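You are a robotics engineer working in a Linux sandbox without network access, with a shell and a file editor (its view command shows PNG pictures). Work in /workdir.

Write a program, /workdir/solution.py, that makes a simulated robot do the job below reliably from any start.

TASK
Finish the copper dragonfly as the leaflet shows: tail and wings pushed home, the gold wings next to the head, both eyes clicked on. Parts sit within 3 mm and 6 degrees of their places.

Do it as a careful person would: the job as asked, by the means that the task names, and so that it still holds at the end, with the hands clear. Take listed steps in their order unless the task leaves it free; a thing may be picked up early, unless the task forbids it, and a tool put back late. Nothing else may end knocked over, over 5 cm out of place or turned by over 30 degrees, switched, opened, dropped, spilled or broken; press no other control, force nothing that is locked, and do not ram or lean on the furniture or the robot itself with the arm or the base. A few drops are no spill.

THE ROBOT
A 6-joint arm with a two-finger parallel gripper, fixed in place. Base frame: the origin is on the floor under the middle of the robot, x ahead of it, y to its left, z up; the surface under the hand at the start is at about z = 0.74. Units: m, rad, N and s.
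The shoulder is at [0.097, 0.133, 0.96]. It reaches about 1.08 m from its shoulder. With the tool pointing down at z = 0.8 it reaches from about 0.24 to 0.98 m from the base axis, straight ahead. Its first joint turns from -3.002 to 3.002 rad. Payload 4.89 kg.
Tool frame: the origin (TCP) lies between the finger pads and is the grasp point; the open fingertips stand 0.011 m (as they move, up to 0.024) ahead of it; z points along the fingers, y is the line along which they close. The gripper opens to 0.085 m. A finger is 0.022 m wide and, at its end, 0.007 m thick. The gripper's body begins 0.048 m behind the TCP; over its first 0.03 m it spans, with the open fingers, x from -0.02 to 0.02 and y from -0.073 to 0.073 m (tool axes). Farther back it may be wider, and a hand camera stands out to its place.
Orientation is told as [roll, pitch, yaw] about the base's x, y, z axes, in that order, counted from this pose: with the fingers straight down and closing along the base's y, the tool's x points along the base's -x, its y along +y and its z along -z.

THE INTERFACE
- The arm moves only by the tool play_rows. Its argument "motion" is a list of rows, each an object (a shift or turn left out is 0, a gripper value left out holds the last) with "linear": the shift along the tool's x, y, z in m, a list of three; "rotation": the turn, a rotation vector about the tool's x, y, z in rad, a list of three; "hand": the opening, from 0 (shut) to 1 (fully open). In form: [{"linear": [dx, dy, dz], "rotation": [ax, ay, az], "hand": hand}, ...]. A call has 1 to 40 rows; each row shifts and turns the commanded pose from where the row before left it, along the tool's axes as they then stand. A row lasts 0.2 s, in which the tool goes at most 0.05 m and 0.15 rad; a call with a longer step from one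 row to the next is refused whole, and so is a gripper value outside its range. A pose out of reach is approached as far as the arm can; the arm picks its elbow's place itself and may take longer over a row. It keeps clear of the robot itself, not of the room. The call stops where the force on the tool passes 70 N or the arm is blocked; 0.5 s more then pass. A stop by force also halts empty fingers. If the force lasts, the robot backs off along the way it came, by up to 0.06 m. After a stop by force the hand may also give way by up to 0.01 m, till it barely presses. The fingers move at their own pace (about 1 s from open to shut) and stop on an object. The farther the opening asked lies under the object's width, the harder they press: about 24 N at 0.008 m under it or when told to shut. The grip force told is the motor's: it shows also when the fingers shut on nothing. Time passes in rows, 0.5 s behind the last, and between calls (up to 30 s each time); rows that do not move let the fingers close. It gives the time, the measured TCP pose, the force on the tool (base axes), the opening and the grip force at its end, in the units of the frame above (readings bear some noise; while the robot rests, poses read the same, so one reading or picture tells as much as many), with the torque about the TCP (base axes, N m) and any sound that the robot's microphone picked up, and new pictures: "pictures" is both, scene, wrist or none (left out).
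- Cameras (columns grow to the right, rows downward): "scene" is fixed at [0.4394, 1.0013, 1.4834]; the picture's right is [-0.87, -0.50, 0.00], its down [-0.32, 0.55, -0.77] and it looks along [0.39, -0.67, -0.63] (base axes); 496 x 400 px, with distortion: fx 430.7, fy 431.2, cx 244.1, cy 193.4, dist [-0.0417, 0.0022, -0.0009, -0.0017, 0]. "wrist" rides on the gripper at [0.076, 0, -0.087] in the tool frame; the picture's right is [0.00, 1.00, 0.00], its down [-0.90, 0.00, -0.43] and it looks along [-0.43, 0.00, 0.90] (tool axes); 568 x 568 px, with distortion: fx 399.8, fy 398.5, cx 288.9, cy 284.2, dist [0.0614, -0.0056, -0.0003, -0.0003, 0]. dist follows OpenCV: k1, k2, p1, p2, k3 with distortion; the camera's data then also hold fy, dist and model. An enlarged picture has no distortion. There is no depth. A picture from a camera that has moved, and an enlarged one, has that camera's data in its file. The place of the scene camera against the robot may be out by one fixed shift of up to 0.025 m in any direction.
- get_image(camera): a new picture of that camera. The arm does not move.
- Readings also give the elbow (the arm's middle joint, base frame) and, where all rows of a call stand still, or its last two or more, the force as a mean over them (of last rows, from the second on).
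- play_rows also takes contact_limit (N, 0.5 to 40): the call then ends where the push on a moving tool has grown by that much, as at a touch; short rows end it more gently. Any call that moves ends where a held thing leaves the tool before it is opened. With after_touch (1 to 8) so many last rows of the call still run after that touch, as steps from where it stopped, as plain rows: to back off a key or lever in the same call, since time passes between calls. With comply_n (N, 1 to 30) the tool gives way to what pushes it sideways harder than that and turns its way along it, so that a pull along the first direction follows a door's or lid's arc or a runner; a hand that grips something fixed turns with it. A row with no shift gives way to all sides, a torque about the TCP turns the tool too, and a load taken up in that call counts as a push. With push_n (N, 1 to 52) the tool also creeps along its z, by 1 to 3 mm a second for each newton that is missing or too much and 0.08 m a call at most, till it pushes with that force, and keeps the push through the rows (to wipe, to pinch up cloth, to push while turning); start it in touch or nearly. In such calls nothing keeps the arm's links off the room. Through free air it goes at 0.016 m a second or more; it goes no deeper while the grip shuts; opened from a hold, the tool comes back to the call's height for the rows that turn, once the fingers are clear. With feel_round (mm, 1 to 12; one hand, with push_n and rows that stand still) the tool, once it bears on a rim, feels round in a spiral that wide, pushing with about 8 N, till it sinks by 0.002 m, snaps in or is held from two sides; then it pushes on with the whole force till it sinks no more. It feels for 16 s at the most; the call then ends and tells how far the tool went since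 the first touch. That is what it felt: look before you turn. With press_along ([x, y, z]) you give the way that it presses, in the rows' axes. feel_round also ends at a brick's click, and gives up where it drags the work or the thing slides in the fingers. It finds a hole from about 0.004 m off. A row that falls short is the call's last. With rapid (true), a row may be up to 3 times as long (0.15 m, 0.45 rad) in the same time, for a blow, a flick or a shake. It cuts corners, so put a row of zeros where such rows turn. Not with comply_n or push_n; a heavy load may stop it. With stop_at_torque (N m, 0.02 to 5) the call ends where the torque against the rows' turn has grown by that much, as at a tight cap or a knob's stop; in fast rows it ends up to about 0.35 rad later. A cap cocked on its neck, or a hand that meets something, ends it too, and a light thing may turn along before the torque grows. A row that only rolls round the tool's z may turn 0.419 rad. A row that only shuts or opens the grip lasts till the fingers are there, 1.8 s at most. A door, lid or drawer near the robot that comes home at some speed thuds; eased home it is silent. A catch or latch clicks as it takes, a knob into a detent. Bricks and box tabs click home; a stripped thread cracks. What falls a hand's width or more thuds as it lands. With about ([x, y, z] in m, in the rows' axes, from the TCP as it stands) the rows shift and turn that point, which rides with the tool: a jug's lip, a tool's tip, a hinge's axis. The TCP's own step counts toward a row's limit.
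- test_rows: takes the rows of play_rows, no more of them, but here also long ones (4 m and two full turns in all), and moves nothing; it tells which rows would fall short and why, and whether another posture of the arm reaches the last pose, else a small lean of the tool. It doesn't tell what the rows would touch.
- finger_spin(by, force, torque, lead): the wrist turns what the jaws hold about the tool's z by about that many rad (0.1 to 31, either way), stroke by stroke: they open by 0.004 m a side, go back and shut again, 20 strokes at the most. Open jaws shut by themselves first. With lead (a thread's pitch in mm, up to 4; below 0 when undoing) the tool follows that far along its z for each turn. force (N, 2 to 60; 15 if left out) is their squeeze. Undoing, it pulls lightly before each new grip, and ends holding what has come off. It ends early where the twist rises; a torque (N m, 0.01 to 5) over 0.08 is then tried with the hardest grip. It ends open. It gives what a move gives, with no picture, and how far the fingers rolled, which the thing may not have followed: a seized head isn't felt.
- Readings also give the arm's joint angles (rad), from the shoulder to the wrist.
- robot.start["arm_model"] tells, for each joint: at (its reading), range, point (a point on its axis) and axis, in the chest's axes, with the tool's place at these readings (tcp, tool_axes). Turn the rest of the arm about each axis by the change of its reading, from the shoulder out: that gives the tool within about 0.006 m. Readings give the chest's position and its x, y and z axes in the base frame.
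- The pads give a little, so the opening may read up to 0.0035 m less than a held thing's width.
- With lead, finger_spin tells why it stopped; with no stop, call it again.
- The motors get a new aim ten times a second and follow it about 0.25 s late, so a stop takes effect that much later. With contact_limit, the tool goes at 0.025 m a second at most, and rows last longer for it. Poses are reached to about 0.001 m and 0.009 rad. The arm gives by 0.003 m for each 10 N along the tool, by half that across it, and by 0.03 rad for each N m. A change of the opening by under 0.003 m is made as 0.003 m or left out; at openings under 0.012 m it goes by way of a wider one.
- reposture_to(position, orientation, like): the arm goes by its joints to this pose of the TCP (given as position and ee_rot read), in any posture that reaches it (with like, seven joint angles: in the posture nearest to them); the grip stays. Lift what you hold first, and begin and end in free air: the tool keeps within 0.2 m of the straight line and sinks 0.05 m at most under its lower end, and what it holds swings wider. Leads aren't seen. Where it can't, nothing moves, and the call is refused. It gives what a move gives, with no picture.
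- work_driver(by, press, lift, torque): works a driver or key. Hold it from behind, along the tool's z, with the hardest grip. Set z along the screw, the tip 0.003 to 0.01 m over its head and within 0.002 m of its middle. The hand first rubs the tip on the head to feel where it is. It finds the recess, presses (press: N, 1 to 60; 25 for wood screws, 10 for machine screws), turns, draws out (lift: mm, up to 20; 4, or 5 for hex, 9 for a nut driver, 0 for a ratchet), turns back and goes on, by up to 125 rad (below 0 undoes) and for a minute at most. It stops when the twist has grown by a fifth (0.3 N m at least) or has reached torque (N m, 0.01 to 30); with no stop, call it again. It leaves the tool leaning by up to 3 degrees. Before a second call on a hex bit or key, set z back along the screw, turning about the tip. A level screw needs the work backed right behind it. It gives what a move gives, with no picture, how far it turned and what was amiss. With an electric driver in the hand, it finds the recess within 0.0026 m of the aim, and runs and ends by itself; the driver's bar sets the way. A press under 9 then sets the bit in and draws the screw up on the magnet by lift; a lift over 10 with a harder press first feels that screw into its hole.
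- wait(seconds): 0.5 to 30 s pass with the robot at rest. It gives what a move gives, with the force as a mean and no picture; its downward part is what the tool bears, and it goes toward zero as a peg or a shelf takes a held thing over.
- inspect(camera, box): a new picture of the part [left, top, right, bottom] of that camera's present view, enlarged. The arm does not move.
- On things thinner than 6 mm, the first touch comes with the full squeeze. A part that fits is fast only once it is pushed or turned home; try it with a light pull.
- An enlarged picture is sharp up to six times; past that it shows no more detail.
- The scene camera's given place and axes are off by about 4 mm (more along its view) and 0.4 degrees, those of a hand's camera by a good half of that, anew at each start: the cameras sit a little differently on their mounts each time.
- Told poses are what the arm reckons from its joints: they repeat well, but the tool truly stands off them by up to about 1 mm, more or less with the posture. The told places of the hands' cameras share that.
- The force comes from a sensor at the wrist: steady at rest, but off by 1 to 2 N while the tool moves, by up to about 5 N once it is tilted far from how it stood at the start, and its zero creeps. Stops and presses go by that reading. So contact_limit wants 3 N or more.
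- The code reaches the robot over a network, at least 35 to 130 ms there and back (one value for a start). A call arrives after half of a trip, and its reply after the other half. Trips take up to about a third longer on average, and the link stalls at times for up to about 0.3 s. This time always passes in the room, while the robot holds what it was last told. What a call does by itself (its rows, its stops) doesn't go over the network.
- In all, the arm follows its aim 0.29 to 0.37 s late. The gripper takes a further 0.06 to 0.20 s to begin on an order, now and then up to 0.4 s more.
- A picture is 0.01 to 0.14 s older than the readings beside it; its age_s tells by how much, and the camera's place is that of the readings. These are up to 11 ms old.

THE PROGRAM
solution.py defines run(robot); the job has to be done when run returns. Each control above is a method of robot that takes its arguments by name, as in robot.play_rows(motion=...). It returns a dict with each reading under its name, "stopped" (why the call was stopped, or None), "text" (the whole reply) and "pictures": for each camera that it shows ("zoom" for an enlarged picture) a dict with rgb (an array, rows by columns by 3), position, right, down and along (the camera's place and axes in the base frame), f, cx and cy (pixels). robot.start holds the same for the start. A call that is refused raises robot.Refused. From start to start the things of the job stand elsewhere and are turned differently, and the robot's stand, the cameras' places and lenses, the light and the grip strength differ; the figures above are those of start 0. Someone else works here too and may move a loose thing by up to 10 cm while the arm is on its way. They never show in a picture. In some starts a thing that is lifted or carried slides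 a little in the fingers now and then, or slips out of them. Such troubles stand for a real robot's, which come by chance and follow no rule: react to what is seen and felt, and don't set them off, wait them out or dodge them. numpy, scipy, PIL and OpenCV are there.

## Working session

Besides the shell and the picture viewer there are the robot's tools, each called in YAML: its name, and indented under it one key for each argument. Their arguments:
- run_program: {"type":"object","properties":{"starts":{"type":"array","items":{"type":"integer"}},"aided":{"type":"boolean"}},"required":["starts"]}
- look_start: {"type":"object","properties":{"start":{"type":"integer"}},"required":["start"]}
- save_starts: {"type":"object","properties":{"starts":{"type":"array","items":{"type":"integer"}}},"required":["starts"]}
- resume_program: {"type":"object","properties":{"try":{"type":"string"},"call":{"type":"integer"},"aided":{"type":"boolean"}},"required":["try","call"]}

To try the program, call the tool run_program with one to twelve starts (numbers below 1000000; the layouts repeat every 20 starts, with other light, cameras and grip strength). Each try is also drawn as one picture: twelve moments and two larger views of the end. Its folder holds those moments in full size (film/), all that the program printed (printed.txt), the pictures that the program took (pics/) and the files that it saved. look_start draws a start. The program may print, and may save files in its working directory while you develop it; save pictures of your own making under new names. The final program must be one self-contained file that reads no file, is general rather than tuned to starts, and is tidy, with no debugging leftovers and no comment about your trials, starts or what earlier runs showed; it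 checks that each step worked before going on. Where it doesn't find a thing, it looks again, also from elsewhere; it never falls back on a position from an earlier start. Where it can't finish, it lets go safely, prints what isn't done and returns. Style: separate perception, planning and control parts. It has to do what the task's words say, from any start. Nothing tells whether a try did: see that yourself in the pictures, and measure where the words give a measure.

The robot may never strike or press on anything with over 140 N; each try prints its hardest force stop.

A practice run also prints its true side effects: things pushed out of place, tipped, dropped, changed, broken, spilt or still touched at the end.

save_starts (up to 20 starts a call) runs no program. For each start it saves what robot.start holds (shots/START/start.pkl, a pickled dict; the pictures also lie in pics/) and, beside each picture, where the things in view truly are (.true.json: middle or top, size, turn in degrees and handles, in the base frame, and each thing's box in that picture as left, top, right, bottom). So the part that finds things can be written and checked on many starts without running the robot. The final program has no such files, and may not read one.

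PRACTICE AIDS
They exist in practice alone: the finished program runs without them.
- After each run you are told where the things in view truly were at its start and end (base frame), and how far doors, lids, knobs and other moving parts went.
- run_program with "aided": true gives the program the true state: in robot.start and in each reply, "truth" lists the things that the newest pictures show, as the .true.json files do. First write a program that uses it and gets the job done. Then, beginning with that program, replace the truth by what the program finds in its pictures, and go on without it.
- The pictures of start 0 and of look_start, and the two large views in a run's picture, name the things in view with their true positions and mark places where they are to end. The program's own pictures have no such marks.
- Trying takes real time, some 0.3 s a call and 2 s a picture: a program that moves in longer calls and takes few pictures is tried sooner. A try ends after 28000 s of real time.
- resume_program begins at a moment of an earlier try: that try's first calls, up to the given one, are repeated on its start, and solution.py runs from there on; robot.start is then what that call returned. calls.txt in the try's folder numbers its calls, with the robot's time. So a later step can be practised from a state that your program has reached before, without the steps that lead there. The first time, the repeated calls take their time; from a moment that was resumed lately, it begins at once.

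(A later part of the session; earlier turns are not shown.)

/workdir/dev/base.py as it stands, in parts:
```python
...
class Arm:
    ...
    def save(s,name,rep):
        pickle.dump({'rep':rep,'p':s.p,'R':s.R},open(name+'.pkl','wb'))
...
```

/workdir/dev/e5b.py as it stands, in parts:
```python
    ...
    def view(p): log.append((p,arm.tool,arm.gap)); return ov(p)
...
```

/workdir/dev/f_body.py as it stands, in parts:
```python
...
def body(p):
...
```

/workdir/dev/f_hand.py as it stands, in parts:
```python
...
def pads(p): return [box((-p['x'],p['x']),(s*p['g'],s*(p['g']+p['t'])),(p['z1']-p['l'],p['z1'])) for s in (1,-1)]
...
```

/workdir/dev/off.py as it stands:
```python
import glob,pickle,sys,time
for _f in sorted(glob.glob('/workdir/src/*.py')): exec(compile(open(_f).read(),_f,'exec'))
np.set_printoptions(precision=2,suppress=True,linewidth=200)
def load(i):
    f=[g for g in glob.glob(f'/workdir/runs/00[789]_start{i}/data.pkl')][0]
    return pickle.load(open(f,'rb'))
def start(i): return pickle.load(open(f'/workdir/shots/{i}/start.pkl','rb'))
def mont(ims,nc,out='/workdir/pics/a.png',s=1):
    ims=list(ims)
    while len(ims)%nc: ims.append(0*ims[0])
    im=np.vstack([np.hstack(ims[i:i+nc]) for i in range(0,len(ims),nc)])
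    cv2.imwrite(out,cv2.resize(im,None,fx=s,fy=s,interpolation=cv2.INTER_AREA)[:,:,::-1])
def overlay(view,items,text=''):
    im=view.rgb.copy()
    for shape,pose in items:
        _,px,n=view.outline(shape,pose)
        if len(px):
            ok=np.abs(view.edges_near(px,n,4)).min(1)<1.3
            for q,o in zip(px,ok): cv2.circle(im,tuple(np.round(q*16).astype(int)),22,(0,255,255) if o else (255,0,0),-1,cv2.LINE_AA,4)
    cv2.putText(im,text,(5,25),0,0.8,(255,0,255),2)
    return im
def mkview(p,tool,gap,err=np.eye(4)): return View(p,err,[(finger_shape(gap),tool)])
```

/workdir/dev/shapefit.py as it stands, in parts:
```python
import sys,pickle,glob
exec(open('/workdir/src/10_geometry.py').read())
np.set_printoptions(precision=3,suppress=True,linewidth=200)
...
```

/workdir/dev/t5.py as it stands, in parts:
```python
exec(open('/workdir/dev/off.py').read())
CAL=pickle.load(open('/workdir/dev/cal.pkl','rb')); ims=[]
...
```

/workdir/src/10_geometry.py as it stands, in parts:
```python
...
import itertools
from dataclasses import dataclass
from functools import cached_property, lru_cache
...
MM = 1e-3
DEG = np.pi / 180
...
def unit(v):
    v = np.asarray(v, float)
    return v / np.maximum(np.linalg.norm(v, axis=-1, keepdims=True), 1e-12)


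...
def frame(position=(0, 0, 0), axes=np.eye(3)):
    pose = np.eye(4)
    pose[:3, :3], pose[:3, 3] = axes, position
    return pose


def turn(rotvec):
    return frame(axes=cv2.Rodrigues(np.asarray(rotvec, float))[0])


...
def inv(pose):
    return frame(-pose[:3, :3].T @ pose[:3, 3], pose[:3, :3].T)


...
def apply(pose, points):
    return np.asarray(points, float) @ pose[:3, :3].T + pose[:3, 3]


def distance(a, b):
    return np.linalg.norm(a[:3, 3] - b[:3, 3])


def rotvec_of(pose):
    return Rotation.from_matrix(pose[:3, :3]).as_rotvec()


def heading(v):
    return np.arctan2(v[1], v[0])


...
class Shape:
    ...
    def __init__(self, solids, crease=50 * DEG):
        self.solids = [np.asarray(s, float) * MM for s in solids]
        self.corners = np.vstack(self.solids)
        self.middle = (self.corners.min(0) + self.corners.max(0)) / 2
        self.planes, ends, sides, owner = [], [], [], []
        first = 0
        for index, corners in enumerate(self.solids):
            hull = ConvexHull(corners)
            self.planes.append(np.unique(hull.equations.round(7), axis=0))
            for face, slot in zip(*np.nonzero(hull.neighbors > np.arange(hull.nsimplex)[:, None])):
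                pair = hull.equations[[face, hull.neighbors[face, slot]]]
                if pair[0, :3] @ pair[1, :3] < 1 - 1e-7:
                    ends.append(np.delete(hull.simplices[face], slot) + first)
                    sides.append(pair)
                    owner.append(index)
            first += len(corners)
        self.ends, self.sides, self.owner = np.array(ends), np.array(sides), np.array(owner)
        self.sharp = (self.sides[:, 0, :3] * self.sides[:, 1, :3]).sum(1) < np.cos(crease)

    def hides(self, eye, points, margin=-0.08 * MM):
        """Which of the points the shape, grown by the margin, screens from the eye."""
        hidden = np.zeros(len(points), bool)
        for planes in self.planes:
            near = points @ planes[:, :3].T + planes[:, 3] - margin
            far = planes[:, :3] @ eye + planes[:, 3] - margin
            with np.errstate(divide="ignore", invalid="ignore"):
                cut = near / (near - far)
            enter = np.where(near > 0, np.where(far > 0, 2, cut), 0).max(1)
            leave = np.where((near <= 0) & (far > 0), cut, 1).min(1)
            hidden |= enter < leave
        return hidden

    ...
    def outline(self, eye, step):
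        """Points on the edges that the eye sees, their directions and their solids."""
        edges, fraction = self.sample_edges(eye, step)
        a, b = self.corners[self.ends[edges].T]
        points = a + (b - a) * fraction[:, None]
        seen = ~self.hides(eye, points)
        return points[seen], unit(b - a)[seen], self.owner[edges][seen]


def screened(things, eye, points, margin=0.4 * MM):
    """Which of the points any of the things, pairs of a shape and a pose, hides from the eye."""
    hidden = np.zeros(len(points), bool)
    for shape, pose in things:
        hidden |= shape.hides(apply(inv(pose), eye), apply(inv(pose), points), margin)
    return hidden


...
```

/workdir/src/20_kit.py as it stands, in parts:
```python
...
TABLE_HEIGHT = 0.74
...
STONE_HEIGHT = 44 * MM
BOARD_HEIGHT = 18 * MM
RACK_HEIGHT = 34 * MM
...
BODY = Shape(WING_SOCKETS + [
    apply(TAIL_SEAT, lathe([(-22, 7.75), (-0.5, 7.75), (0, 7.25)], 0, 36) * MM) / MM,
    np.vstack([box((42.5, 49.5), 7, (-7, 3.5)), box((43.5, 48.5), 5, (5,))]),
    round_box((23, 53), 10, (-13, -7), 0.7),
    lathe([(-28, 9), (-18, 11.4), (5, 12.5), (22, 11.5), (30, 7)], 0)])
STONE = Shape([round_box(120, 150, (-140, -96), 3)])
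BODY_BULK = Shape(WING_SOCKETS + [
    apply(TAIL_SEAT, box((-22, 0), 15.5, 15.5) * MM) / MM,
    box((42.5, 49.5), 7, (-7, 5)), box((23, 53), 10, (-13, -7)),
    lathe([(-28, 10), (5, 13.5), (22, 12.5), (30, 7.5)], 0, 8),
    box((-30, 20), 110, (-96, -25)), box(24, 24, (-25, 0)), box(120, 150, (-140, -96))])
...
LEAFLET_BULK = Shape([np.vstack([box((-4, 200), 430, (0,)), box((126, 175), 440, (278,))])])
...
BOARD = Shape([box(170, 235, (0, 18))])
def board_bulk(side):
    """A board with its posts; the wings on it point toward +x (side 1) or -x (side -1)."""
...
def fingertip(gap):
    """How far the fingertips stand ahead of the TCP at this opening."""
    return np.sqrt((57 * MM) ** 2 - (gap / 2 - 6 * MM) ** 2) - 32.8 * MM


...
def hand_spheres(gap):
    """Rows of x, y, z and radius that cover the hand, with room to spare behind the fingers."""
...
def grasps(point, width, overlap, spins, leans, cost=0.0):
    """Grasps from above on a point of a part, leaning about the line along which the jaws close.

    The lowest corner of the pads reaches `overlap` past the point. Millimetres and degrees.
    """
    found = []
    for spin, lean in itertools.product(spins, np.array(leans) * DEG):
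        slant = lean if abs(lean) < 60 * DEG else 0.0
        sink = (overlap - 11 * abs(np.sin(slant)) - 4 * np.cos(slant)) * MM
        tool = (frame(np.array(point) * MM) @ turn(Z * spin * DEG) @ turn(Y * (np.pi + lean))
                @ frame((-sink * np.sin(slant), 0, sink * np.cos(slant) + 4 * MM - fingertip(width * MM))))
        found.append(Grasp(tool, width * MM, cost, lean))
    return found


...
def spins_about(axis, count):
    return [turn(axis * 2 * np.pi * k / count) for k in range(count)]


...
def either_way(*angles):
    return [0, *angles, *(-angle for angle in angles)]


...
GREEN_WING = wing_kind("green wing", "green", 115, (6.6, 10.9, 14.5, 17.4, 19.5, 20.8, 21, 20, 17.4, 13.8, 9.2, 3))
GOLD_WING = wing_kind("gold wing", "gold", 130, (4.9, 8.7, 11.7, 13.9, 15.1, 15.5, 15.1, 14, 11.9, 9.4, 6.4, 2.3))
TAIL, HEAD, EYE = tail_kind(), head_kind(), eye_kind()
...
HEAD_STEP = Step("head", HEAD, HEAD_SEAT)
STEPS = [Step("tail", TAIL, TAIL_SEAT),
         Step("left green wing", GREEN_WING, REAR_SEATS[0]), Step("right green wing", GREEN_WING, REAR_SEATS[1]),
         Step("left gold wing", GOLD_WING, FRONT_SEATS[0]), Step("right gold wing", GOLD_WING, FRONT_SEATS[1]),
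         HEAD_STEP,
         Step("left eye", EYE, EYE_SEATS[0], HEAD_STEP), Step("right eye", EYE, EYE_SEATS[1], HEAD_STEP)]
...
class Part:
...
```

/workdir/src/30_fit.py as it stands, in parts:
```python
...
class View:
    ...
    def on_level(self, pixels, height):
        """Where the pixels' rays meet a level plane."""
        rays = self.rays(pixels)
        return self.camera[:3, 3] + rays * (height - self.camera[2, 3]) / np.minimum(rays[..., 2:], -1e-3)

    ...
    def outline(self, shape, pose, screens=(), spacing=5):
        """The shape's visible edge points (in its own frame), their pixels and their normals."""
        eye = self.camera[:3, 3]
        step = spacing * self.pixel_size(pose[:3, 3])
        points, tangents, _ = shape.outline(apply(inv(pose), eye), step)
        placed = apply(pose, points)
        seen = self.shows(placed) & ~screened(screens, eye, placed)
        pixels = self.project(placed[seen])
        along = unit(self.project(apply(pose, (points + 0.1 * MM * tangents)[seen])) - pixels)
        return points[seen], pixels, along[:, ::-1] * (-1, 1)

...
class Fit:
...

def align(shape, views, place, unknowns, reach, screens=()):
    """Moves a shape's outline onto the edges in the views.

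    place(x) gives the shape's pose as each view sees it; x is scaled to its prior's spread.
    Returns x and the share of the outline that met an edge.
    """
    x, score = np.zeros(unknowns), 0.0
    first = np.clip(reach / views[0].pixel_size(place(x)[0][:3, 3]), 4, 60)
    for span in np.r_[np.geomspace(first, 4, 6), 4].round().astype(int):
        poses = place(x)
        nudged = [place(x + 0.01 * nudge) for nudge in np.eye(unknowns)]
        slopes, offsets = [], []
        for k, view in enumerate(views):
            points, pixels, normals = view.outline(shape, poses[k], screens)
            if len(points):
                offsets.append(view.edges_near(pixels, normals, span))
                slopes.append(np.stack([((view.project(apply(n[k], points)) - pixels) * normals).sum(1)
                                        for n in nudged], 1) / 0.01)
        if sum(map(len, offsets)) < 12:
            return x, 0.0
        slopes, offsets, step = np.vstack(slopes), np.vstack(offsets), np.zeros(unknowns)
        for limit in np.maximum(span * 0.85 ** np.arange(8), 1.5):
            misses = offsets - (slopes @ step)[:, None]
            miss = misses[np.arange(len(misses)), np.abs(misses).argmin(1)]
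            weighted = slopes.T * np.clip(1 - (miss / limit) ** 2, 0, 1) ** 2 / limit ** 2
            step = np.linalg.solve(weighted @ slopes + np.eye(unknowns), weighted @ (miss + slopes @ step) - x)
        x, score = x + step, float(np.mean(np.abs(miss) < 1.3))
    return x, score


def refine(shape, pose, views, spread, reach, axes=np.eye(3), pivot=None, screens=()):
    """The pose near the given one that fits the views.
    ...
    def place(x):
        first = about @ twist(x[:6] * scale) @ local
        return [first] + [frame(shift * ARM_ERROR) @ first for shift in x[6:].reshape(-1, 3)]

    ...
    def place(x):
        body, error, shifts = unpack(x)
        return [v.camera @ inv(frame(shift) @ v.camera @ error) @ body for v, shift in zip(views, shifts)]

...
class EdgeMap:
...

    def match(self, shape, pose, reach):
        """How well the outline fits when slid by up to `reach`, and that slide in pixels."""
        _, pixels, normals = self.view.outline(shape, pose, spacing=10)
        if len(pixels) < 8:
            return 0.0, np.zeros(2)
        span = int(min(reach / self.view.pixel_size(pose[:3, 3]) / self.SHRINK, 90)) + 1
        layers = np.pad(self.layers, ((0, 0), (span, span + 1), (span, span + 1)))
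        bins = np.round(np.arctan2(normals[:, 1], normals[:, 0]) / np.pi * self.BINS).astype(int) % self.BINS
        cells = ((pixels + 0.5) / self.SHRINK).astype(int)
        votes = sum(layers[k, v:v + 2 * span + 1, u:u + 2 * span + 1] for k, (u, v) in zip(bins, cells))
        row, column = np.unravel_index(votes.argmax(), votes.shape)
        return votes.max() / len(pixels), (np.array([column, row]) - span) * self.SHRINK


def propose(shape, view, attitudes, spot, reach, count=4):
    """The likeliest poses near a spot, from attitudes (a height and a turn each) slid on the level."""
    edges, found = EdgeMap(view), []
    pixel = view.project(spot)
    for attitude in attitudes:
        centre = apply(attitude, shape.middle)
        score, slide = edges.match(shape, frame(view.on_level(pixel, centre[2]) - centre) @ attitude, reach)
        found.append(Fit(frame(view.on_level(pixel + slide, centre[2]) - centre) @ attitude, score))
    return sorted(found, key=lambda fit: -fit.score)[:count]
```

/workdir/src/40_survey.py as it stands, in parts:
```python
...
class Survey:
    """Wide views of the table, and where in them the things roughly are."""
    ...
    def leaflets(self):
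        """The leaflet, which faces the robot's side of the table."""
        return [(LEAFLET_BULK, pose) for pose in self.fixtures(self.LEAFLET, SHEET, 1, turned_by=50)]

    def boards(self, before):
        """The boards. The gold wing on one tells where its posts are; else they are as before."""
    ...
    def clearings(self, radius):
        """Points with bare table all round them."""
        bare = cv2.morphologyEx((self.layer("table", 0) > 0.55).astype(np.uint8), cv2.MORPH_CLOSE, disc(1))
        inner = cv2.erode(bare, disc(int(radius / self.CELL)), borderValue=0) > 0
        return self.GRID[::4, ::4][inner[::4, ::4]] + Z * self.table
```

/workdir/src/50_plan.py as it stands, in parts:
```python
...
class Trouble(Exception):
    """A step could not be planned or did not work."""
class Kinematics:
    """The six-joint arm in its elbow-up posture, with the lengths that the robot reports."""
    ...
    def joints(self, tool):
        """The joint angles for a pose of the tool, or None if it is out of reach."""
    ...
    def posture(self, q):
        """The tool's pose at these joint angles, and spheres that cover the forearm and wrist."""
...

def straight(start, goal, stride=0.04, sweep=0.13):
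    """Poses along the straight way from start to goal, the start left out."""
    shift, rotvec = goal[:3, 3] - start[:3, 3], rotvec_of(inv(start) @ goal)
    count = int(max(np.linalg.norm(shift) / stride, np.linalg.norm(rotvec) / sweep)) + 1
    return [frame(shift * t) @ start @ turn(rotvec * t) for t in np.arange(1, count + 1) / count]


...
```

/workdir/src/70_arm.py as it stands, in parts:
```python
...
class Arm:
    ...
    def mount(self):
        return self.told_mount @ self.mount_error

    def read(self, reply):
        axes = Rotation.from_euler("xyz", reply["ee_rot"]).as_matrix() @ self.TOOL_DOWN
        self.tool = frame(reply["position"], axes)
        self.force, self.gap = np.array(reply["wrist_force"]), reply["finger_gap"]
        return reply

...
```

View /workdir/pics/a.png

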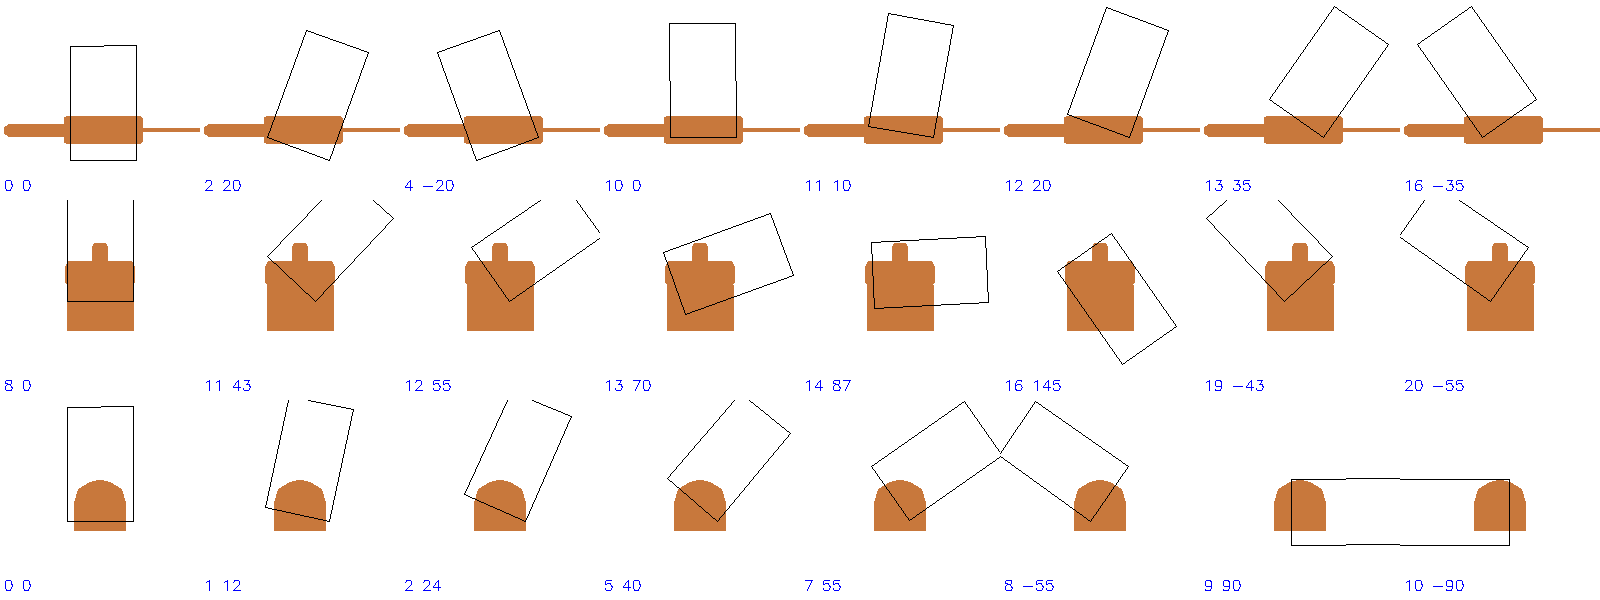

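```bash
cd /workdir && python3 - <<'E'
s=open('/workdir/src/20_kit.py').read()
a=s.index("        slant = lean if"); b=s.index("        found.append(Grasp")
s=s[:a]+'''        from_side, from_tip = 11, overlap
        if 0 < abs(lean) < 60 * DEG:
            sine, cosine = abs(np.sin(lean)), np.cos(lean)
            from_side = np.clip(overlap * (1 - 0.55 * cosine) / sine, 3, 11)
            from_tip = (overlap - from_side * sine) / cosine
        tool = (frame(np.array(point) * MM) @ turn(Z * spin * DEG) @ turn(Y * (np.pi + lean))
                @ frame((np.sign(lean) * (11 - from_side) * MM, 0, from_tip * MM - fingertip(width * MM))))
'''+s[b:]
open('/workdir/src/20_kit.py','w').write(s)

s=open('/workdir/src/50_plan.py').read()
a=s.index("def straight(")
s=s[:a].rstrip()+'''

    def strain(self, tool):
        """Grows from 0 as a pose within reach nears the end of any joint's range."""
        q = self.joints(tool)
        return 4 * np.clip(0.2 - np.minimum(q - self.low, self.high - q), 0, 1).sum()


def straight(start, goal, stride=0.02, sweep=0.13):
    """Poses along the straight way from start to goal, the start left out."""
    shift, rotvec = goal[:3, 3] - start[:3, 3], rotvec_of(inv(start) @ goal)
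    count = int(max(np.linalg.norm(shift) / stride, np.linalg.norm(rotvec) / sweep)) + 1
    return [frame(shift * t) @ start @ turn(rotvec * t) for t in np.arange(1, count + 1) / count]


def backed(tool, length):
    """The pose drawn back along the fingers."""
    return tool @ frame(-Z * length)


class Space:
    """What the arm has to keep clear of, and the ways that lead through it.

    A load is a table of spheres (x, y, z, radius) in the tool's frame: the hand and what it holds.
    """

    SKY = 0.205  # over this height nothing but the leaflet is in the way, wherever things are put

    def __init__(self, kinematics, table, obstacles):
        self.kinematics, self.table, self.obstacles = kinematics, table, obstacles
        solids = [np.array([[0, 0, 1, -table]])]
        solids += [planes @ inv(pose) for shape, pose in obstacles for planes in shape.planes]
        self.planes = np.vstack(solids)
        self.firsts = np.cumsum([0] + [len(planes) for planes in solids[:-1]])

    def including(self, obstacles):
        return Space(self.kinematics, self.table, self.obstacles + obstacles)

    def room(self, spheres):
        """For each sphere, the gap to the nearest obstacle."""
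        heights = spheres[:, :3] @ self.planes[:, :3].T + self.planes[:, 3]
        return np.maximum.reduceat(heights, self.firsts, axis=1).min(1) - spheres[:, 3]

    def clearance(self, tool, load):
        """The least gap around the arm and its load; -1 if the pose is out of reach."""
        q = self.kinematics.joints(tool)
        if q is None:
            return -1.0
        carried = np.c_[apply(tool, load[:, :3]), load[:, 3]]
        return self.room(np.vstack([carried, self.kinematics.posture(q)[1]])).min()

    def altitude(self, tool, load):
        return (apply(tool, load[:, :3])[:, 2] - load[:, 3]).min() - self.table

    def raised(self, tool, rise):
        """The pose lifted, and drawn in toward the shoulder as far as the reach asks."""
        inward = unit((self.kinematics.shoulder - tool[:3, 3]) * (1, 1, 0))
        for draw in np.arange(0, 0.2, 0.01):
            pose = frame(inward * draw + Z * max(rise, 0)) @ tool
            if self.kinematics.joints(pose) is not None:
                return pose
        return None

    def way_up(self, tool, load, altitude, margin=0.012):
        """A way from a pose up to an altitude on which the clearance widens to the margin."""
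        gap = self.clearance(tool, load)
        asides = [np.array([np.cos(a), np.sin(a), 0.25]) for a in np.arange(8) * np.pi / 4]
        detours = [0 * Z, *(-tool[:3, 2] * d for d in (0.05, 0.12)), *(a * d for d in (0.04, 0.09) for a in asides)]
        for detour in detours:
            via = frame(detour) @ tool
            top = self.raised(via, altitude - self.altitude(via, load))
            if top is not None:
                path = [tool] + straight(tool, via, 0.015) + straight(via, top, 0.015)
                if all(self.clearance(pose, load) > min(margin, gap - MM + 0.05 * distance(pose, tool))
                       for pose in path):
                    return path
        return None

    def sweep(self, start, goal):
        """Poses from start to goal with every joint turning evenly, so that none meets its end."""
        a, b = self.kinematics.joints(start), self.kinematics.joints(goal)
        turning = max(np.abs(b - a).max(), abs(b[0] - a[0] - b[5] + a[5]))
        count = int(max(distance(start, goal) / 0.03, turning / 0.11)) + 1
        return [self.kinematics.posture(q)[0] for q in np.linspace(a, b, count + 1)[1:]]

    def route(self, start, goal, load):
        """The way up from the start, across over everything, and down to the goal."""
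        if self.clearance(goal, load) > 0:
            for margin, altitude in itertools.product((0.012, 0.003), self.SKY + np.array([0.01, 0.05, 0.1, 0.18])):
                up, down = (self.way_up(end, load, altitude, margin) for end in (start, goal))
                if up and down:
                    across = self.sweep(up[-1], down[-1])
                    if all(self.altitude(pose, load) > self.SKY and self.clearance(pose, load) > margin
                           for pose in across):
                        return up, across, down[::-1]
        raise Trouble("there is no clear way for the arm")


def facing(mount, azimuth, elevation):
    """The tool's attitude in which the camera sees along this bearing just over the fingers."""
    dip = elevation - 0.2
    along = np.array([np.cos(azimuth) * np.cos(dip), np.sin(azimuth) * np.cos(dip), -np.sin(dip)])
    right = np.array([-np.sin(azimuth), np.cos(azimuth), 0])
    return np.c_[right, np.cross(along, right), along] @ mount[:3, :3].T


def facings(mount, azimuth, elevation):
    """Attitudes round the wished bearing, each with the cost of straying from it."""
    return [(abs(spin) + 3 * abs(dip), facing(mount, azimuth + spin, elevation + dip))
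            for spin in np.arange(-6, 6) * 30 * DEG for dip in (0, -0.2, -0.4, -0.6, 0.2) if elevation + dip > 0.25]


def choose_viewpoint(space, load, mount, attitudes, marks, away, screens, in_hand):
    """The free pose, in one of the attitudes, from which the camera best sees the marks."""
    target, options = marks.mean(0), []
    bearings = [(0, (0, -0.2, 1)), (0.2, (0, -0.38, 1)), (0.3, (0.38, -0.33, 1)), (0.3, (-0.38, -0.33, 1))]
    for (cost, axes), (extra, bearing), back in itertools.product(attitudes, bearings, (0, 0.04, 0.08, 0.15)):
        sight = axes @ apply(mount, unit(bearing) * (away + back))
        options.append((cost + extra + 8 * back, frame(target - sight, axes)))
    best, best_cost = None, np.inf
    for cost, tool in sorted(options, key=lambda option: option[0]):
        if cost > best_cost:
            break
        cost += 15 * max(Space.SKY - space.altitude(tool, load), 0)
        if cost < best_cost and space.clearance(tool, load) > 0.02:
            things = screens + [(shape, tool @ pose) for shape, pose in in_hand]
            cost += 12 * screened(things, (tool @ mount)[:3, 3], marks).mean() + space.kinematics.strain(tool)
            if cost < best_cost:
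                best, best_cost = tool, cost
    if best is None:
        raise Trouble("there is no free place to look from")
    return best
'''
open('/workdir/src/50_plan.py','w').write(s)
E
cat > src/45_scene.py <<'E'


class Scene:
    """What is known about the things on the table."""

    def __init__(self):
        self.table = TABLE_HEIGHT
        self.body = None     # its pose
        self.fitted = {}     # for each step begun, the pose of its part in the body's frame
        self.loose = []      # the parts that lie about
        self.boards, self.leaflets = [], []
        self.clearings = np.zeros((0, 3))

    def pose_of(self, step):
        """Where the step's part is, or will be."""
        return self.body @ self.fitted[step] if step in self.fitted else self.seat_of(step)

    def seat_of(self, step):
        return (self.pose_of(step.on) if step.on else self.body) @ step.seat

    def dragonfly(self, without=None):
        """The exact shapes of the body and what is fitted to it."""
        if self.body is None:
            return []
        return [(BODY, self.body), (STONE, self.body)] + [
            (step.kind.shape, self.pose_of(step)) for step in self.fitted if step is not without]

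    def obstacles(self, without=None):
        things = self.boards + self.leaflets + ([] if self.body is None else [(BODY_BULK, self.body)])
        things += [(step.kind.bulk, self.pose_of(step)) for step in self.fitted if step is not without]
        return things + [(part.kind.bulk, part.pose) for part in self.loose if part is not without]

    def levels(self, spot, margin):
        """The heights of the surfaces that a thing near the spot may lie on."""
        slabs = [(BOARD, pose, BOARD_HEIGHT) for _, pose in self.boards] + [(STONE, self.body, STONE_HEIGHT)]
        beyond = [(np.abs(apply(inv(pose), spot)) - shape.corners.max(0))[:2].max() for shape, pose, _ in slabs]
        heights = {height for (_, _, height), gap in zip(slabs, beyond) if gap < margin}
        return [self.table + height for height in (heights | {0} if min(beyond) > -margin else heights)]

    def attitudes(self, kind, spot):
        """The ways a part may be lying near the spot, in every turn about the vertical."""
        lying = [frame(Z * level) @ rest for level in self.levels(spot, 0.03) for rest in kind.rests]
        if kind.racked:
            lying.append(frame(Z * (self.table + RACK_HEIGHT)))
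        return [turn(Z * yaw * DEG) @ pose for pose in lying for yaw in range(0, 360, 4 if kind.racked else 12)]


def recognise(kind, views, attitudes, spot, screens):
    """The pose of a part that lies near the spot: from one view first, then fitted to all."""
    flat = [refine(kind.shape, guess.pose, views[:1], (4, 4, 2, 2, 2, 5), 5 * MM, screens=screens)
            for guess in propose(kind.shape, views[0], attitudes, spot, 0.03, screens, count=6)]
    fits = []
    for fit in sorted(flat, key=lambda fit: -fit.score)[:3]:
        middle = apply(fit.pose, kind.shape.middle)
        ray = unit(middle - views[0].camera[:3, 3])
        for shift in (0, 8 * MM, -8 * MM):
            fits.append(refine(kind.shape, frame(ray * shift) @ fit.pose, views, (4, 4, 5, 8, 8, 5), 6 * MM,
                               screens=screens))
            if fits[-1].score > SURE:
                return fits[-1]
    return best_of(fits)


def fit_in_hand(part, view, tool):
    """The pose of a held part, which may have slid or swung between the pads."""
    def attempt(shift, swung, reach):
        pivot = apply(tool, (0, 0, 0.017))
        start = frame(pivot + tool[:3, :3] @ shift) @ turn(tool[:3, 1] * swung) @ frame(-pivot) @ tool @ part.pose
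        return refine(part.kind.shape, start, [view], (2, 1, 2, 0.5, 3, 1), reach, tool[:3, :3], pivot)

    fit = attempt(np.zeros(3), 0, 3 * MM)
    if fit.score < SURE:
        fit = best_of([fit] + [attempt(Z * slid * MM, swung * DEG, 5 * MM)
                               for slid in (-4, 4) for swung in either_way(8, 16, 26, 38, 52)])
    return Fit(inv(tool) @ fit.pose, fit.score)
E
python3 - <<'E'
s=open('/workdir/src/30_fit.py').read()
s=s.replace('''def align(shape''','''SURE, LIKELY = 0.75, 0.55  # scores


def best_of(fits):
    return max(fits, key=lambda fit: fit.score)


def align(shape''')
s=s.replace("def match(self, shape, pose, reach):","def match(self, shape, pose, reach, screens):").replace("self.view.outline(shape, pose, spacing=10)","self.view.outline(shape, pose, screens, spacing=10)")
s=s.replace("def propose(shape, view, attitudes, spot, reach, count=4):","def propose(shape, view, attitudes, spot, reach, screens=(), count=4):")
s=s.replace("        score, slide = edges.match(shape, frame(view.on_level(pixel, centre[2]) - centre) @ attitude, reach)","        guess = frame(view.on_level(pixel, centre[2]) - centre) @ attitude\n        score, slide = edges.match(shape, guess, reach, screens)")
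open('/workdir/src/30_fit.py','w').write(s)
s=open('/workdir/src/10_geometry.py').read()
s=s.replace('''        hidden = np.zeros(len(points), bool)
        for planes in self.planes:
            near = points @''','''        hidden = np.zeros(len(points), bool)
        towards = self.centres - eye
        passes_by = (towards ** 2).sum(1) - (unit(points - eye) @ towards.T) ** 2
        for planes in itertools.compress(self.planes, (passes_by < (self.radii + 2 * MM) ** 2).any(0)):
            near = points @''')
s=s.replace('''        self.planes, ends, sides, owner = [], [], [], []
        first = 0
        for index, corners in enumerate(self.solids):''','''        self.centres = np.array([solid.mean(0) for solid in self.solids])
        self.radii = np.array([np.linalg.norm(solid - solid.mean(0), axis=1).max() for solid in self.solids])
        self.planes, ends, sides = [], [], []
        first = 0
        for corners in self.solids:''').replace("                    owner.append(index)\n","").replace("self.ends, self.sides, self.owner = np.array(ends), np.array(sides), np.array(owner)","self.ends, self.sides = np.array(ends), np.array(sides)")
s=s.replace("that the eye sees, their directions and their solids.","that the eye sees, and their directions.").replace(", self.owner[edges][seen]","")
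open('/workdir/src/10_geometry.py','w').write(s)
E
sed -i 's/points, tangents, _ = shape.outline/points, tangents = shape.outline/' src/30_fit.py
cat > src/60_moves.py <<'E'


HOVER = 35 * MM     # how far behind its grasp the open hand waits
LIFT = 30 * MM      # how far a part is raised straight up from where it lies
RUN_UP = 16 * MM    # how far from its seat a part is lined up with it
REGRASP = 3.0       # the cost of setting a part down on its way


@dataclass
class Hold:
    """A way to have the hand on a part in a certain place."""
    grasp: Grasp
    pose: np.ndarray  # the part's, with the symmetry that suits the grasp
    opening: float
    cost: float

    @property
    def tool(self):
        return self.pose @ self.grasp.tool


def find_holds(space, kind, pose, leave, grasp_list, lean_cost=2.0):
    """For each grasp that can be had on a part at this pose, the best hold.

    `leave` is the shift with which the part is taken from there, or brought there in reverse.
    """
    holds, with_part = {}, space.including([(kind.bulk, pose)])
    for grasp in grasp_list:
        options = []
        for symmetry in kind.symmetries:
            tool = pose @ symmetry @ grasp.tool
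            tilt = np.arccos(np.clip(-tool[2, 2], -1, 1))
            if tilt > 1.6 or any(space.kinematics.joints(p) is None for p in (tool, frame(leave) @ tool)):
                continue
            for play, narrow in ((12 * MM, 0), (7 * MM, 0.5)):
                hand = hand_spheres(grasp.width + play)
                gap = space.clearance(backed(tool, 6 * MM), hand)
                if gap > 1.5 * MM and space.clearance(tool, hand) > 0:
                    cost = (grasp.cost + lean_cost * grasp.lean ** 2 + tilt ** 2 + narrow
                            + 2.5 * max(1 - gap / (6 * MM), 0) + space.kinematics.strain(tool))
                    options.append(Hold(grasp, pose @ symmetry, grasp.width + play, cost))
                if abs(gap) > 5 * MM:
                    break
        for hold in sorted(options, key=lambda hold: hold.cost)[:4]:
            hand = hand_spheres(hold.opening)
            if (all(with_part.clearance(p, hand) > 0 for p in straight(hold.tool, backed(hold.tool, HOVER), 0.01))
                    and all(space.clearance(p, hand) > 0 for p in straight(hold.tool, frame(leave) @ hold.tool, 0.01))
                    and all(space.way_up(p, hand, Space.SKY, 0.006)
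                            for p in (backed(hold.tool, HOVER), frame(leave) @ hold.tool))):
                holds[grasp] = hold
                break
    return holds


def seat_holds(space, kind, seat, grasp_list):
    """Holds for pushing a part home; a push wants a grasp that leans little."""
    return find_holds(space, kind, seat, seat[:3, :3] @ kind.axis * (kind.depth + RUN_UP), grasp_list, lean_cost=7)


def cheapest(holds, onward):
    """The least sum of a hold's cost and the cost of going on with its grasp, and that grasp."""
    return min(((hold.cost + onward[grasp].cost, grasp) for grasp, hold in holds.items() if grasp in onward),
               key=lambda pair: pair[0], default=(np.inf, None))


@dataclass
class Move:
    """Taking a part up, to be set down again at `stopover` or else brought to its seat."""
    part: Part
    pick: Hold
    stopover: Hold
    cost: float


class Planner:
    """Chooses how each part gets from where it lies to its seat."""

    def __init__(self, kinematics, scene):
        self.kinematics, self.scene = kinematics, scene

    def space(self, without=None, before=None):
        """The space as it is, or as it will be once the steps before the given one are done."""
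        scene = self.scene
        coming = [step for step in STEPS[:STEPS.index(before)] if step not in scene.fitted] if before else []
        return Space(self.kinematics, scene.table,
                     scene.obstacles(without) + [(step.kind.bulk, scene.pose_of(step)) for step in coming])

    def free_spots(self, part=None, count=3):
        """Roomy places on the table, near the body and well away from the table's near edge."""
        scene = self.scene
        nearest = min(apply(pose, shape.corners)[:, 0].min() for shape, pose in scene.boards + [(STONE, scene.body)])
        spots = scene.clearings[scene.clearings[:, 0] > nearest + 0.05]
        space = Space(self.kinematics, 0, self.space(part, STEPS[-1]).obstacles)
        room = np.min([space.room(np.c_[spots + Z * height, np.zeros(len(spots))]) for height in (0.02, 0.16)], axis=0)
        radius = np.linalg.norm((spots - self.kinematics.shoulder)[:, :2], axis=1)
        cost = (20 * np.maximum(0.13 - room, 0) + 8 * np.maximum(np.abs(radius - 0.6) - 0.08, 0)
                + np.linalg.norm(spots - scene.body[:3, 3], axis=1))
        chosen = []
        for index in np.argsort(cost):
            if room[index] > 0.05 and all(np.linalg.norm(spots[index] - other) > 0.09 for other in chosen):
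                chosen.append(spots[index])
        return chosen[:count]

    def stopovers(self, part, step, seats):
        """For each grasp, where best to set the part down, costed with the rest of its way."""
        kind, space = part.kind, self.space(part, step)
        yaws = [np.eye(4)] if kind.snaps else spins_about(Z, 8)
        rests = kind.rests[:1] if kind.snaps else kind.rests[:2]
        onward = {}
        for spot in self.free_spots(part):
            places = [find_holds(space, kind, frame(spot) @ yaw @ rest, Z * LIFT, kind.grasps)
                      for yaw in yaws for rest in rests]
            for following in (seats, onward):
                for holds, (rest_of_way, _) in zip(places, [cheapest(holds, following) for holds in places]):
                    for grasp, hold in holds.items():
                        cost = hold.cost + REGRASP + rest_of_way
                        if cost < (onward[grasp].cost - 0.3 if grasp in onward else np.inf):
                            onward[grasp] = replace(hold, cost=cost)
        return onward

    def move(self, part, step, early=False):
        """The first leg of the part's cheapest way to the step's seat.

        With `early`, a leg to a stopover is made now, and all else when it is the step's turn.
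        """
        kind, later = part.kind, self.space(part, step)
        seats = seat_holds(later, kind, self.scene.seat_of(step), kind.grasps)
        picks = find_holds(later, kind, part.pose, Z * LIFT, kind.grasps)
        cost, grasp = cheapest(picks, seats)
        best = Move(part, picks.get(grasp), None, cost)
        if seats and cost > REGRASP + min(hold.cost for hold in seats.values()):
            if early:
                picks = find_holds(self.space(part), kind, part.pose, Z * LIFT, kind.grasps)
            stopovers = self.stopovers(part, step, seats)
            cost, grasp = cheapest(picks, stopovers)
            if cost < best.cost:
                best = Move(part, picks[grasp], stopovers[grasp], cost)
        return best

    def moves(self, kind, early=False):
        """The moves for the open steps of one kind, with like parts shared out at the least cost."""
        steps = [step for step in STEPS if step.kind is kind and step not in self.scene.fitted]
        parts = [part for part in self.scene.loose if part.kind is kind]
        table = {(part, step): self.move(part, step, early) for part in parts for step in steps}
        return min(([table[pair] for pair in zip(order, steps)] for order in itertools.permutations(parts)),
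                   key=lambda moves: sum(min(move.cost, 99) for move in moves))

    def resting_hold(self, kind, grasp):
        """How to lay down a part that sits in the hand in a way that is of no use."""
        space = self.space()
        for drop, rest in itertools.product(np.array([0, 4, 8, 14, 24]) * MM, kind.rests):
            for spot in self.free_spots():
                holds = [hold for yaw in spins_about(Z, 8) for hold in
                         find_holds(space, kind, frame(spot + Z * drop) @ yaw @ rest, Z * LIFT, [grasp]).values()]
                if holds:
                    return min(holds, key=lambda hold: hold.cost)
        raise Trouble(f"there is nowhere to lay the {kind.name} down")
E
sed -i 's/from dataclasses import dataclass$/from dataclasses import dataclass, replace/' src/10_geometry.py
cat >> dev/off.py <<'E'
KIND={'narrow gold wing':GOLD_WING,'broad green wing':GREEN_WING,'jointed tail':TAIL,'dragonfly head':HEAD,'bead eye':EYE}
def true_scene(i):
    import os
    T,log=load(i); sc=Scene()
    for t in T:
        P=frame([*t['centre'][:2],.74])@turn(Z*t['yaw']*DEG); n=t['name']
        if 'body' in n: sc.body=frame(Z*.14)@P@turn(-Z*np.pi/2)
        elif 'board' in n: sc.boards.append((board_bulk(1 if 'tail' in n else -1),P))
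        elif 'leaf' in n: sc.leaflets.append((LEAFLET_BULK,P@frame((0,-.095,0))@turn(Z*np.pi/2)))
        else:
            k=KIND[n]
            if k.racked: A=frame(Z*.034)
            else: A=frame(Z*(.018 if t['foot_top_z'][0]>.75 else 0))@(turn(Z*np.pi)@k.rests[1] if t['tilt']>40 else k.rests[0])
            sc.loose.append(Part(k,P@frame(-apply(A,k.shape.middle)*(1,1,0))@A))
    f=f'/tmp/clear{i}.npy'
    if not os.path.exists(f): np.save(f,Survey([mkview(p,t,g) for tag,p,t,g in log[:3]],0.74).clearings(0.06))
    sc.clearings=np.load(f)
    return sc
E
cat > dev/t6.py <<'E'
exec(open('/workdir/dev/off.py').read())
def d(m):
    if m.pick is None: return 'NONE'
    return '%d/%.1f%s'%(m.part.kind.grasps.index(m.pick.grasp),m.cost,'>(%.2f %.2f)'%tuple(m.stopover.pose[:2,3]) if m.stopover else '')
for i in map(int,sys.argv[1:]):
    sc=true_scene(i); pl=Planner(Kinematics(start(i)),sc); t0=time.time(); o=[]
    for k in (HEAD,EYE):
        for n in range(4):
            ms=[m for m in pl.moves(k,True) if m.stopover]
            if not ms: break
            o.append('early '+k.name+' '+d(ms[0])); ms[0].part.pose=ms[0].stopover.pose
    for st in STEPS:
        for n in range(3):
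            m=pl.moves(st.kind)[0]; o.append(st.kind.name[:2]+' '+d(m))
            if not m.stopover: break
            m.part.pose=m.stopover.pose
        sc.loose.remove(m.part); sc.fitted[st]=inv(sc.body)@sc.seat_of(st)
    print(i,' | '.join(o),'%.0fs'%(time.time()-t0),flush=True)
E
export OMP_NUM_THREADS=1; python3 dev/t6.py 0 1 2 3 4 5 6 7 8 9 > /tmp/o1 & python3 dev/t6.py 10 11 12 13 14 15 16 17 18 19 > /tmp/o2; wait; cat /tmp/o1 /tmp/o2
```

```text
0 early head 8/3.4>(0.72 -0.28) | early eye 3/3.3>(0.72 -0.18) | ta 0/0.2 | gr 5/1.5 | gr 1/0.9 | go 1/1.1 | go 1/0.9 | he 8/0.2 | ey 0/0.0 | ey 4/1.9 42s
1 early head 13/11.5>(0.60 -0.46) | ta 0/0.1 | gr 0/0.9 | gr 0/0.9 | go 1/1.1 | go 1/0.9 | he 8/0.2 | ey 0/0.0 | ey 0/0.0 37s
2 early head 19/6.8>(0.70 -0.22) | ta 0/0.3 | gr 0/0.9 | gr 0/0.9 | go 1/0.9 | go 8/1.5 | he 8/0.2 | ey 1/0.5 | ey 3/0.5 39s
3 ta 0/0.5 | gr 0/0.9 | gr 0/0.9 | go 8/1.5 | go 1/0.9 | he 8/0.2 | ey 0/0.0 | ey 4/1.9 19s
4 ta 0/0.4 | gr 0/1.0 | gr 0/1.0 | go 1/0.9 | go 1/0.9 | he 8/0.2 | ey 0/0.0 | ey 0/0.0 18s
5 ta 0/0.5 | gr 0/0.9 | gr 1/0.9 | go 1/0.9 | go 8/1.6 | he 8/0.2 | ey 3/0.5 | ey 0/0.0 19s
6 ta 0/0.4 | gr 0/0.9 | gr 1/1.2 | go 1/0.9 | go 8/1.5 | he 7/3.3 | ey 4/1.9 | ey 0/0.0 60s
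7 ta 0/0.1 | gr 1/0.9 | gr 0/0.9 | go 8/1.5 | go 1/0.9 | he 9/1.0 | ey 0/0.0 | ey 4/1.9 17s
8 early head 0/3.2>(0.66 -0.30) | ta 0/0.9 | gr 0/0.9 | gr 0/0.9 | go 1/0.9 | go 1/0.9 | he 8/0.2 | ey 3/0.5 | ey 0/0.0 42s
9 ta 0/0.8 | gr 0/0.9 | gr 0/0.9 | go 8/1.6 | go 1/0.9 | he 25/1.0 | ey 4/1.9 | ey 0/0.0 18s
10 ta 0/0.5 | gr 0/0.9 | gr 8/1.5 | go 1/0.9 | go 8/1.5 | he 8/0.2 | ey 4/1.9 | ey 0/0.0 17s
11 ta 0/0.4 | gr 0/0.9 | gr 0/0.9 | go 1/0.9 | go 8/1.6 | he 25/1.0 | ey 3/0.5 | ey 3/0.5 18s
12 ta 0/0.3 | gr 0/1.1 | gr 0/0.9 | go 1/1.1 | go 8/1.5 | he 25/1.0 | ey 3/0.5 | ey 1/0.5 17s
13 early head 0/3.2>(0.56 -0.32) | ta 0/0.3 | gr 0/0.9 | gr 0/0.9 | go 1/0.9 | go 8/1.5 | he 8/0.2 | ey 3/0.5 | ey 4/1.9 38s
14 early head 25/4.2>(0.64 -0.34) | ta 0/0.1 | gr 0/0.9 | gr 5/1.5 | go 1/0.9 | go 1/1.0 | he 8/0.2 | ey 4/2.3 | ey 0/0.0 39s
15 ta 0/0.9 | gr 1/0.9 | gr 0/0.9 | go 8/1.5 | go 1/0.9 | he NONE | ey 3/1.4 | ey 1/0.5 50s
16 ta 0/0.4 | gr 0/0.9 | gr 0/0.9 | go 1/0.9 | go 9/2.4 | he 8/0.2 | ey 0/0.0 | ey 3/0.5 23s
17 ta 0/0.5 | gr 0/0.9 | gr 0/0.9 | go 1/0.9 | go 1/0.9 | he 18/5.0 | ey 0/0.0 | ey 0/0.0 56s
18 ta 0/0.9 | gr 2/1.8 | gr 14/2.0 | go 2/1.8 | go 0/1.3 | he 25/1.0 | ey 0/0.0 | ey 1/0.5 17s
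19 ta 0/0.1 | gr 14/2.0 | gr 9/2.4 | go 14/2.0 | go 2/1.8 | he NONE | ey 1/0.5 | ey 3/0.5 15s
```

```bash
cd /workdir && cat > /tmp/a.py <<'E'
exec(open('/workdir/dev/off.py').read())
ims=[]
for i in (15,19,17,18,1,6):
    sc=true_scene(i); kin=Kinematics(start(i)); pl=Planner(kin,sc); h=[p for p in sc.loose if p.kind is HEAD][0]
    def pol(P): v=P[:3,3]-kin.shoulder; return 'r=%.3f az=%.0f xaxis=%.0f zaxis=%s'%(np.hypot(*v[:2]),heading(v)/DEG,heading(P[:3,0])/DEG,P[:3,2])
    print(i,kin.shoulder,'body',pol(sc.body),'\n  seat',pol(sc.seat_of(HEAD_STEP)),'\n  head',pol(h.pose))
    sp=pl.space(h,HEAD_STEP)
    print('  seats',{HEAD.grasps.index(g):round(x.cost,1) for g,x in seat_holds(sp,HEAD,sc.seat_of(HEAD_STEP),HEAD.grasps).items()})
    print('  picks',{HEAD.grasps.index(g):round(x.cost,1) for g,x in find_holds(pl.space(h),HEAD,h.pose,Z*LIFT,HEAD.grasps).items()})
    T,log=load(i); ims.append(mkview(*log[1][1:]).rgb)
for z in (0.77,0.8,0.9,0.93):
    for tilt in (0,10,20,30,45):
        r=max(r for r in np.arange(.7,1.2,.002) if kin.joints(frame(kin.shoulder*(1,1,0)+(r,0,z))@turn(Y*(np.pi-tilt*DEG))) is not None); print(z,tilt,round(r,3),end=' | ')
    print()
mont(ims,3,s=.8)
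E
python3 /tmp/a.py | sed 's/np.float64//g'
```

```text
15 [0.06 0.   0.96] body r=0.860 az=7 xaxis=108 zaxis=[0. 0. 1.] 
  seat r=0.853 az=10 xaxis=-162 zaxis=[0. 0. 1.] 
  head r=0.997 az=21 xaxis=-75 zaxis=[-0.96 -0.26  0.05]
  seats {7: (1.3), 8: (0.1), 9: (0.6), 10: (2.3), 11: (4.6), 12: (7.8), 17: (0.6), 18: (2.3), 19: (4.6), 20: (7.8), 25: (0.5)}
  picks {}
19 [ 0.06 -0.    0.96] body r=0.910 az=11 xaxis=-76 zaxis=[0. 0. 1.] 
  seat r=0.914 az=8 xaxis=14 zaxis=[0. 0. 1.] 
  head r=0.922 az=21 xaxis=95 zaxis=[0. 0. 1.]
  seats {}
  picks {1: (0.1), 17: (0.3), 18: (0.9), 19: (1.8)}
17 [0.06 0.   0.96] body r=0.840 az=-2 xaxis=171 zaxis=[0. 0. 1.] 
  seat r=0.795 az=-1 xaxis=-99 zaxis=[0. 0. 1.] 
  head r=0.718 az=12 xaxis=-13 zaxis=[-0.22 -0.97  0.05]
  seats {7: (1.3), 8: (0.1), 9: (0.6), 17: (0.6), 18: (2.3), 19: (4.6), 20: (7.5), 21: (12.0), 25: (0.5)}
  picks {11: (1.8), 12: (2.3), 13: (3.2), 14: (4.7), 18: (2.7), 19: (1.8), 20: (2.3), 21: (3.2), 22: (4.7)}
18 [0.06 0.   0.96] body r=0.904 az=5 xaxis=128 zaxis=[0. 0. 1.] 
  seat r=0.880 az=8 xaxis=-142 zaxis=[0. 0. 1.] 
  head r=0.790 az=22 xaxis=-18 zaxis=[0. 0. 1.]
  seats {7: (1.3), 8: (0.1), 9: (0.6), 10: (2.3), 11: (4.6), 12: (7.5), 13: (12.7), 17: (0.6), 18: (2.3), 19: (4.6), 20: (7.5), 21: (12.7), 25: (0.5)}
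  picks {10: (0.9), 11: (1.8), 12: (3.0), 18: (0.9), 19: (1.8), 25: (0.5)}
1 [0.06 0.   0.96] body r=0.748 az=-2 xaxis=110 zaxis=[0. 0. 1.] 
  seat r=0.732 az=1 xaxis=-160 zaxis=[0. 0. 1.] 
  head r=0.822 az=19 xaxis=44 zaxis=[ 0.69 -0.72  0.05]
  seats {7: (1.3), 8: (0.1), 9: (0.6), 10: (2.3), 11: (4.6), 12: (7.7), 17: (0.6), 18: (2.3), 19: (4.6), 20: (7.7), 25: (0.5)}
  picks {13: (3.2), 14: (4.7), 15: (7.6), 21: (3.2), 22: (4.7), 23: (7.6)}
6 [0.06 0.   0.96] body r=0.796 az=10 xaxis=-93 zaxis=[0. 0. 1.] 
  seat r=0.786 az=7 xaxis=-3 zaxis=[0. 0. 1.] 
  head r=0.793 az=22 xaxis=131 zaxis=[0. 0. 1.]
  seats {7: (1.3), 8: (0.1), 9: (0.6), 10: (2.3), 11: (4.6), 12: (7.6), 17: (0.6), 18: (2.3), 19: (4.6), 20: (7.6), 25: (0.5)}
  picks {2: (1.4), 7: (0.5), 8: (0.1), 9: (0.3), 10: (0.9), 11: (1.8), 12: (3.1), 17: (0.3), 18: (0.9), 19: (1.8), 20: (3.1), 25: (0.5)}
0.77 0 0.92 | 0.77 10 0.962 | 0.77 20 0.998 | 0.77 30 1.03 | 0.77 45 1.06 | 
0.8 0 0.918 | 0.8 10 0.96 | 0.8 20 0.998 | 0.8 30 1.03 | 0.8 45 1.062 | 
0.9 0 0.902 | 0.9 10 0.946 | 0.9 20 0.988 | 0.9 30 1.024 | 0.9 45 1.064 | 
0.93 0 0.894 | 0.93 10 0.94 | 0.93 20 0.982 | 0.93 30 1.02 | 0.93 45 1.062 | 
```

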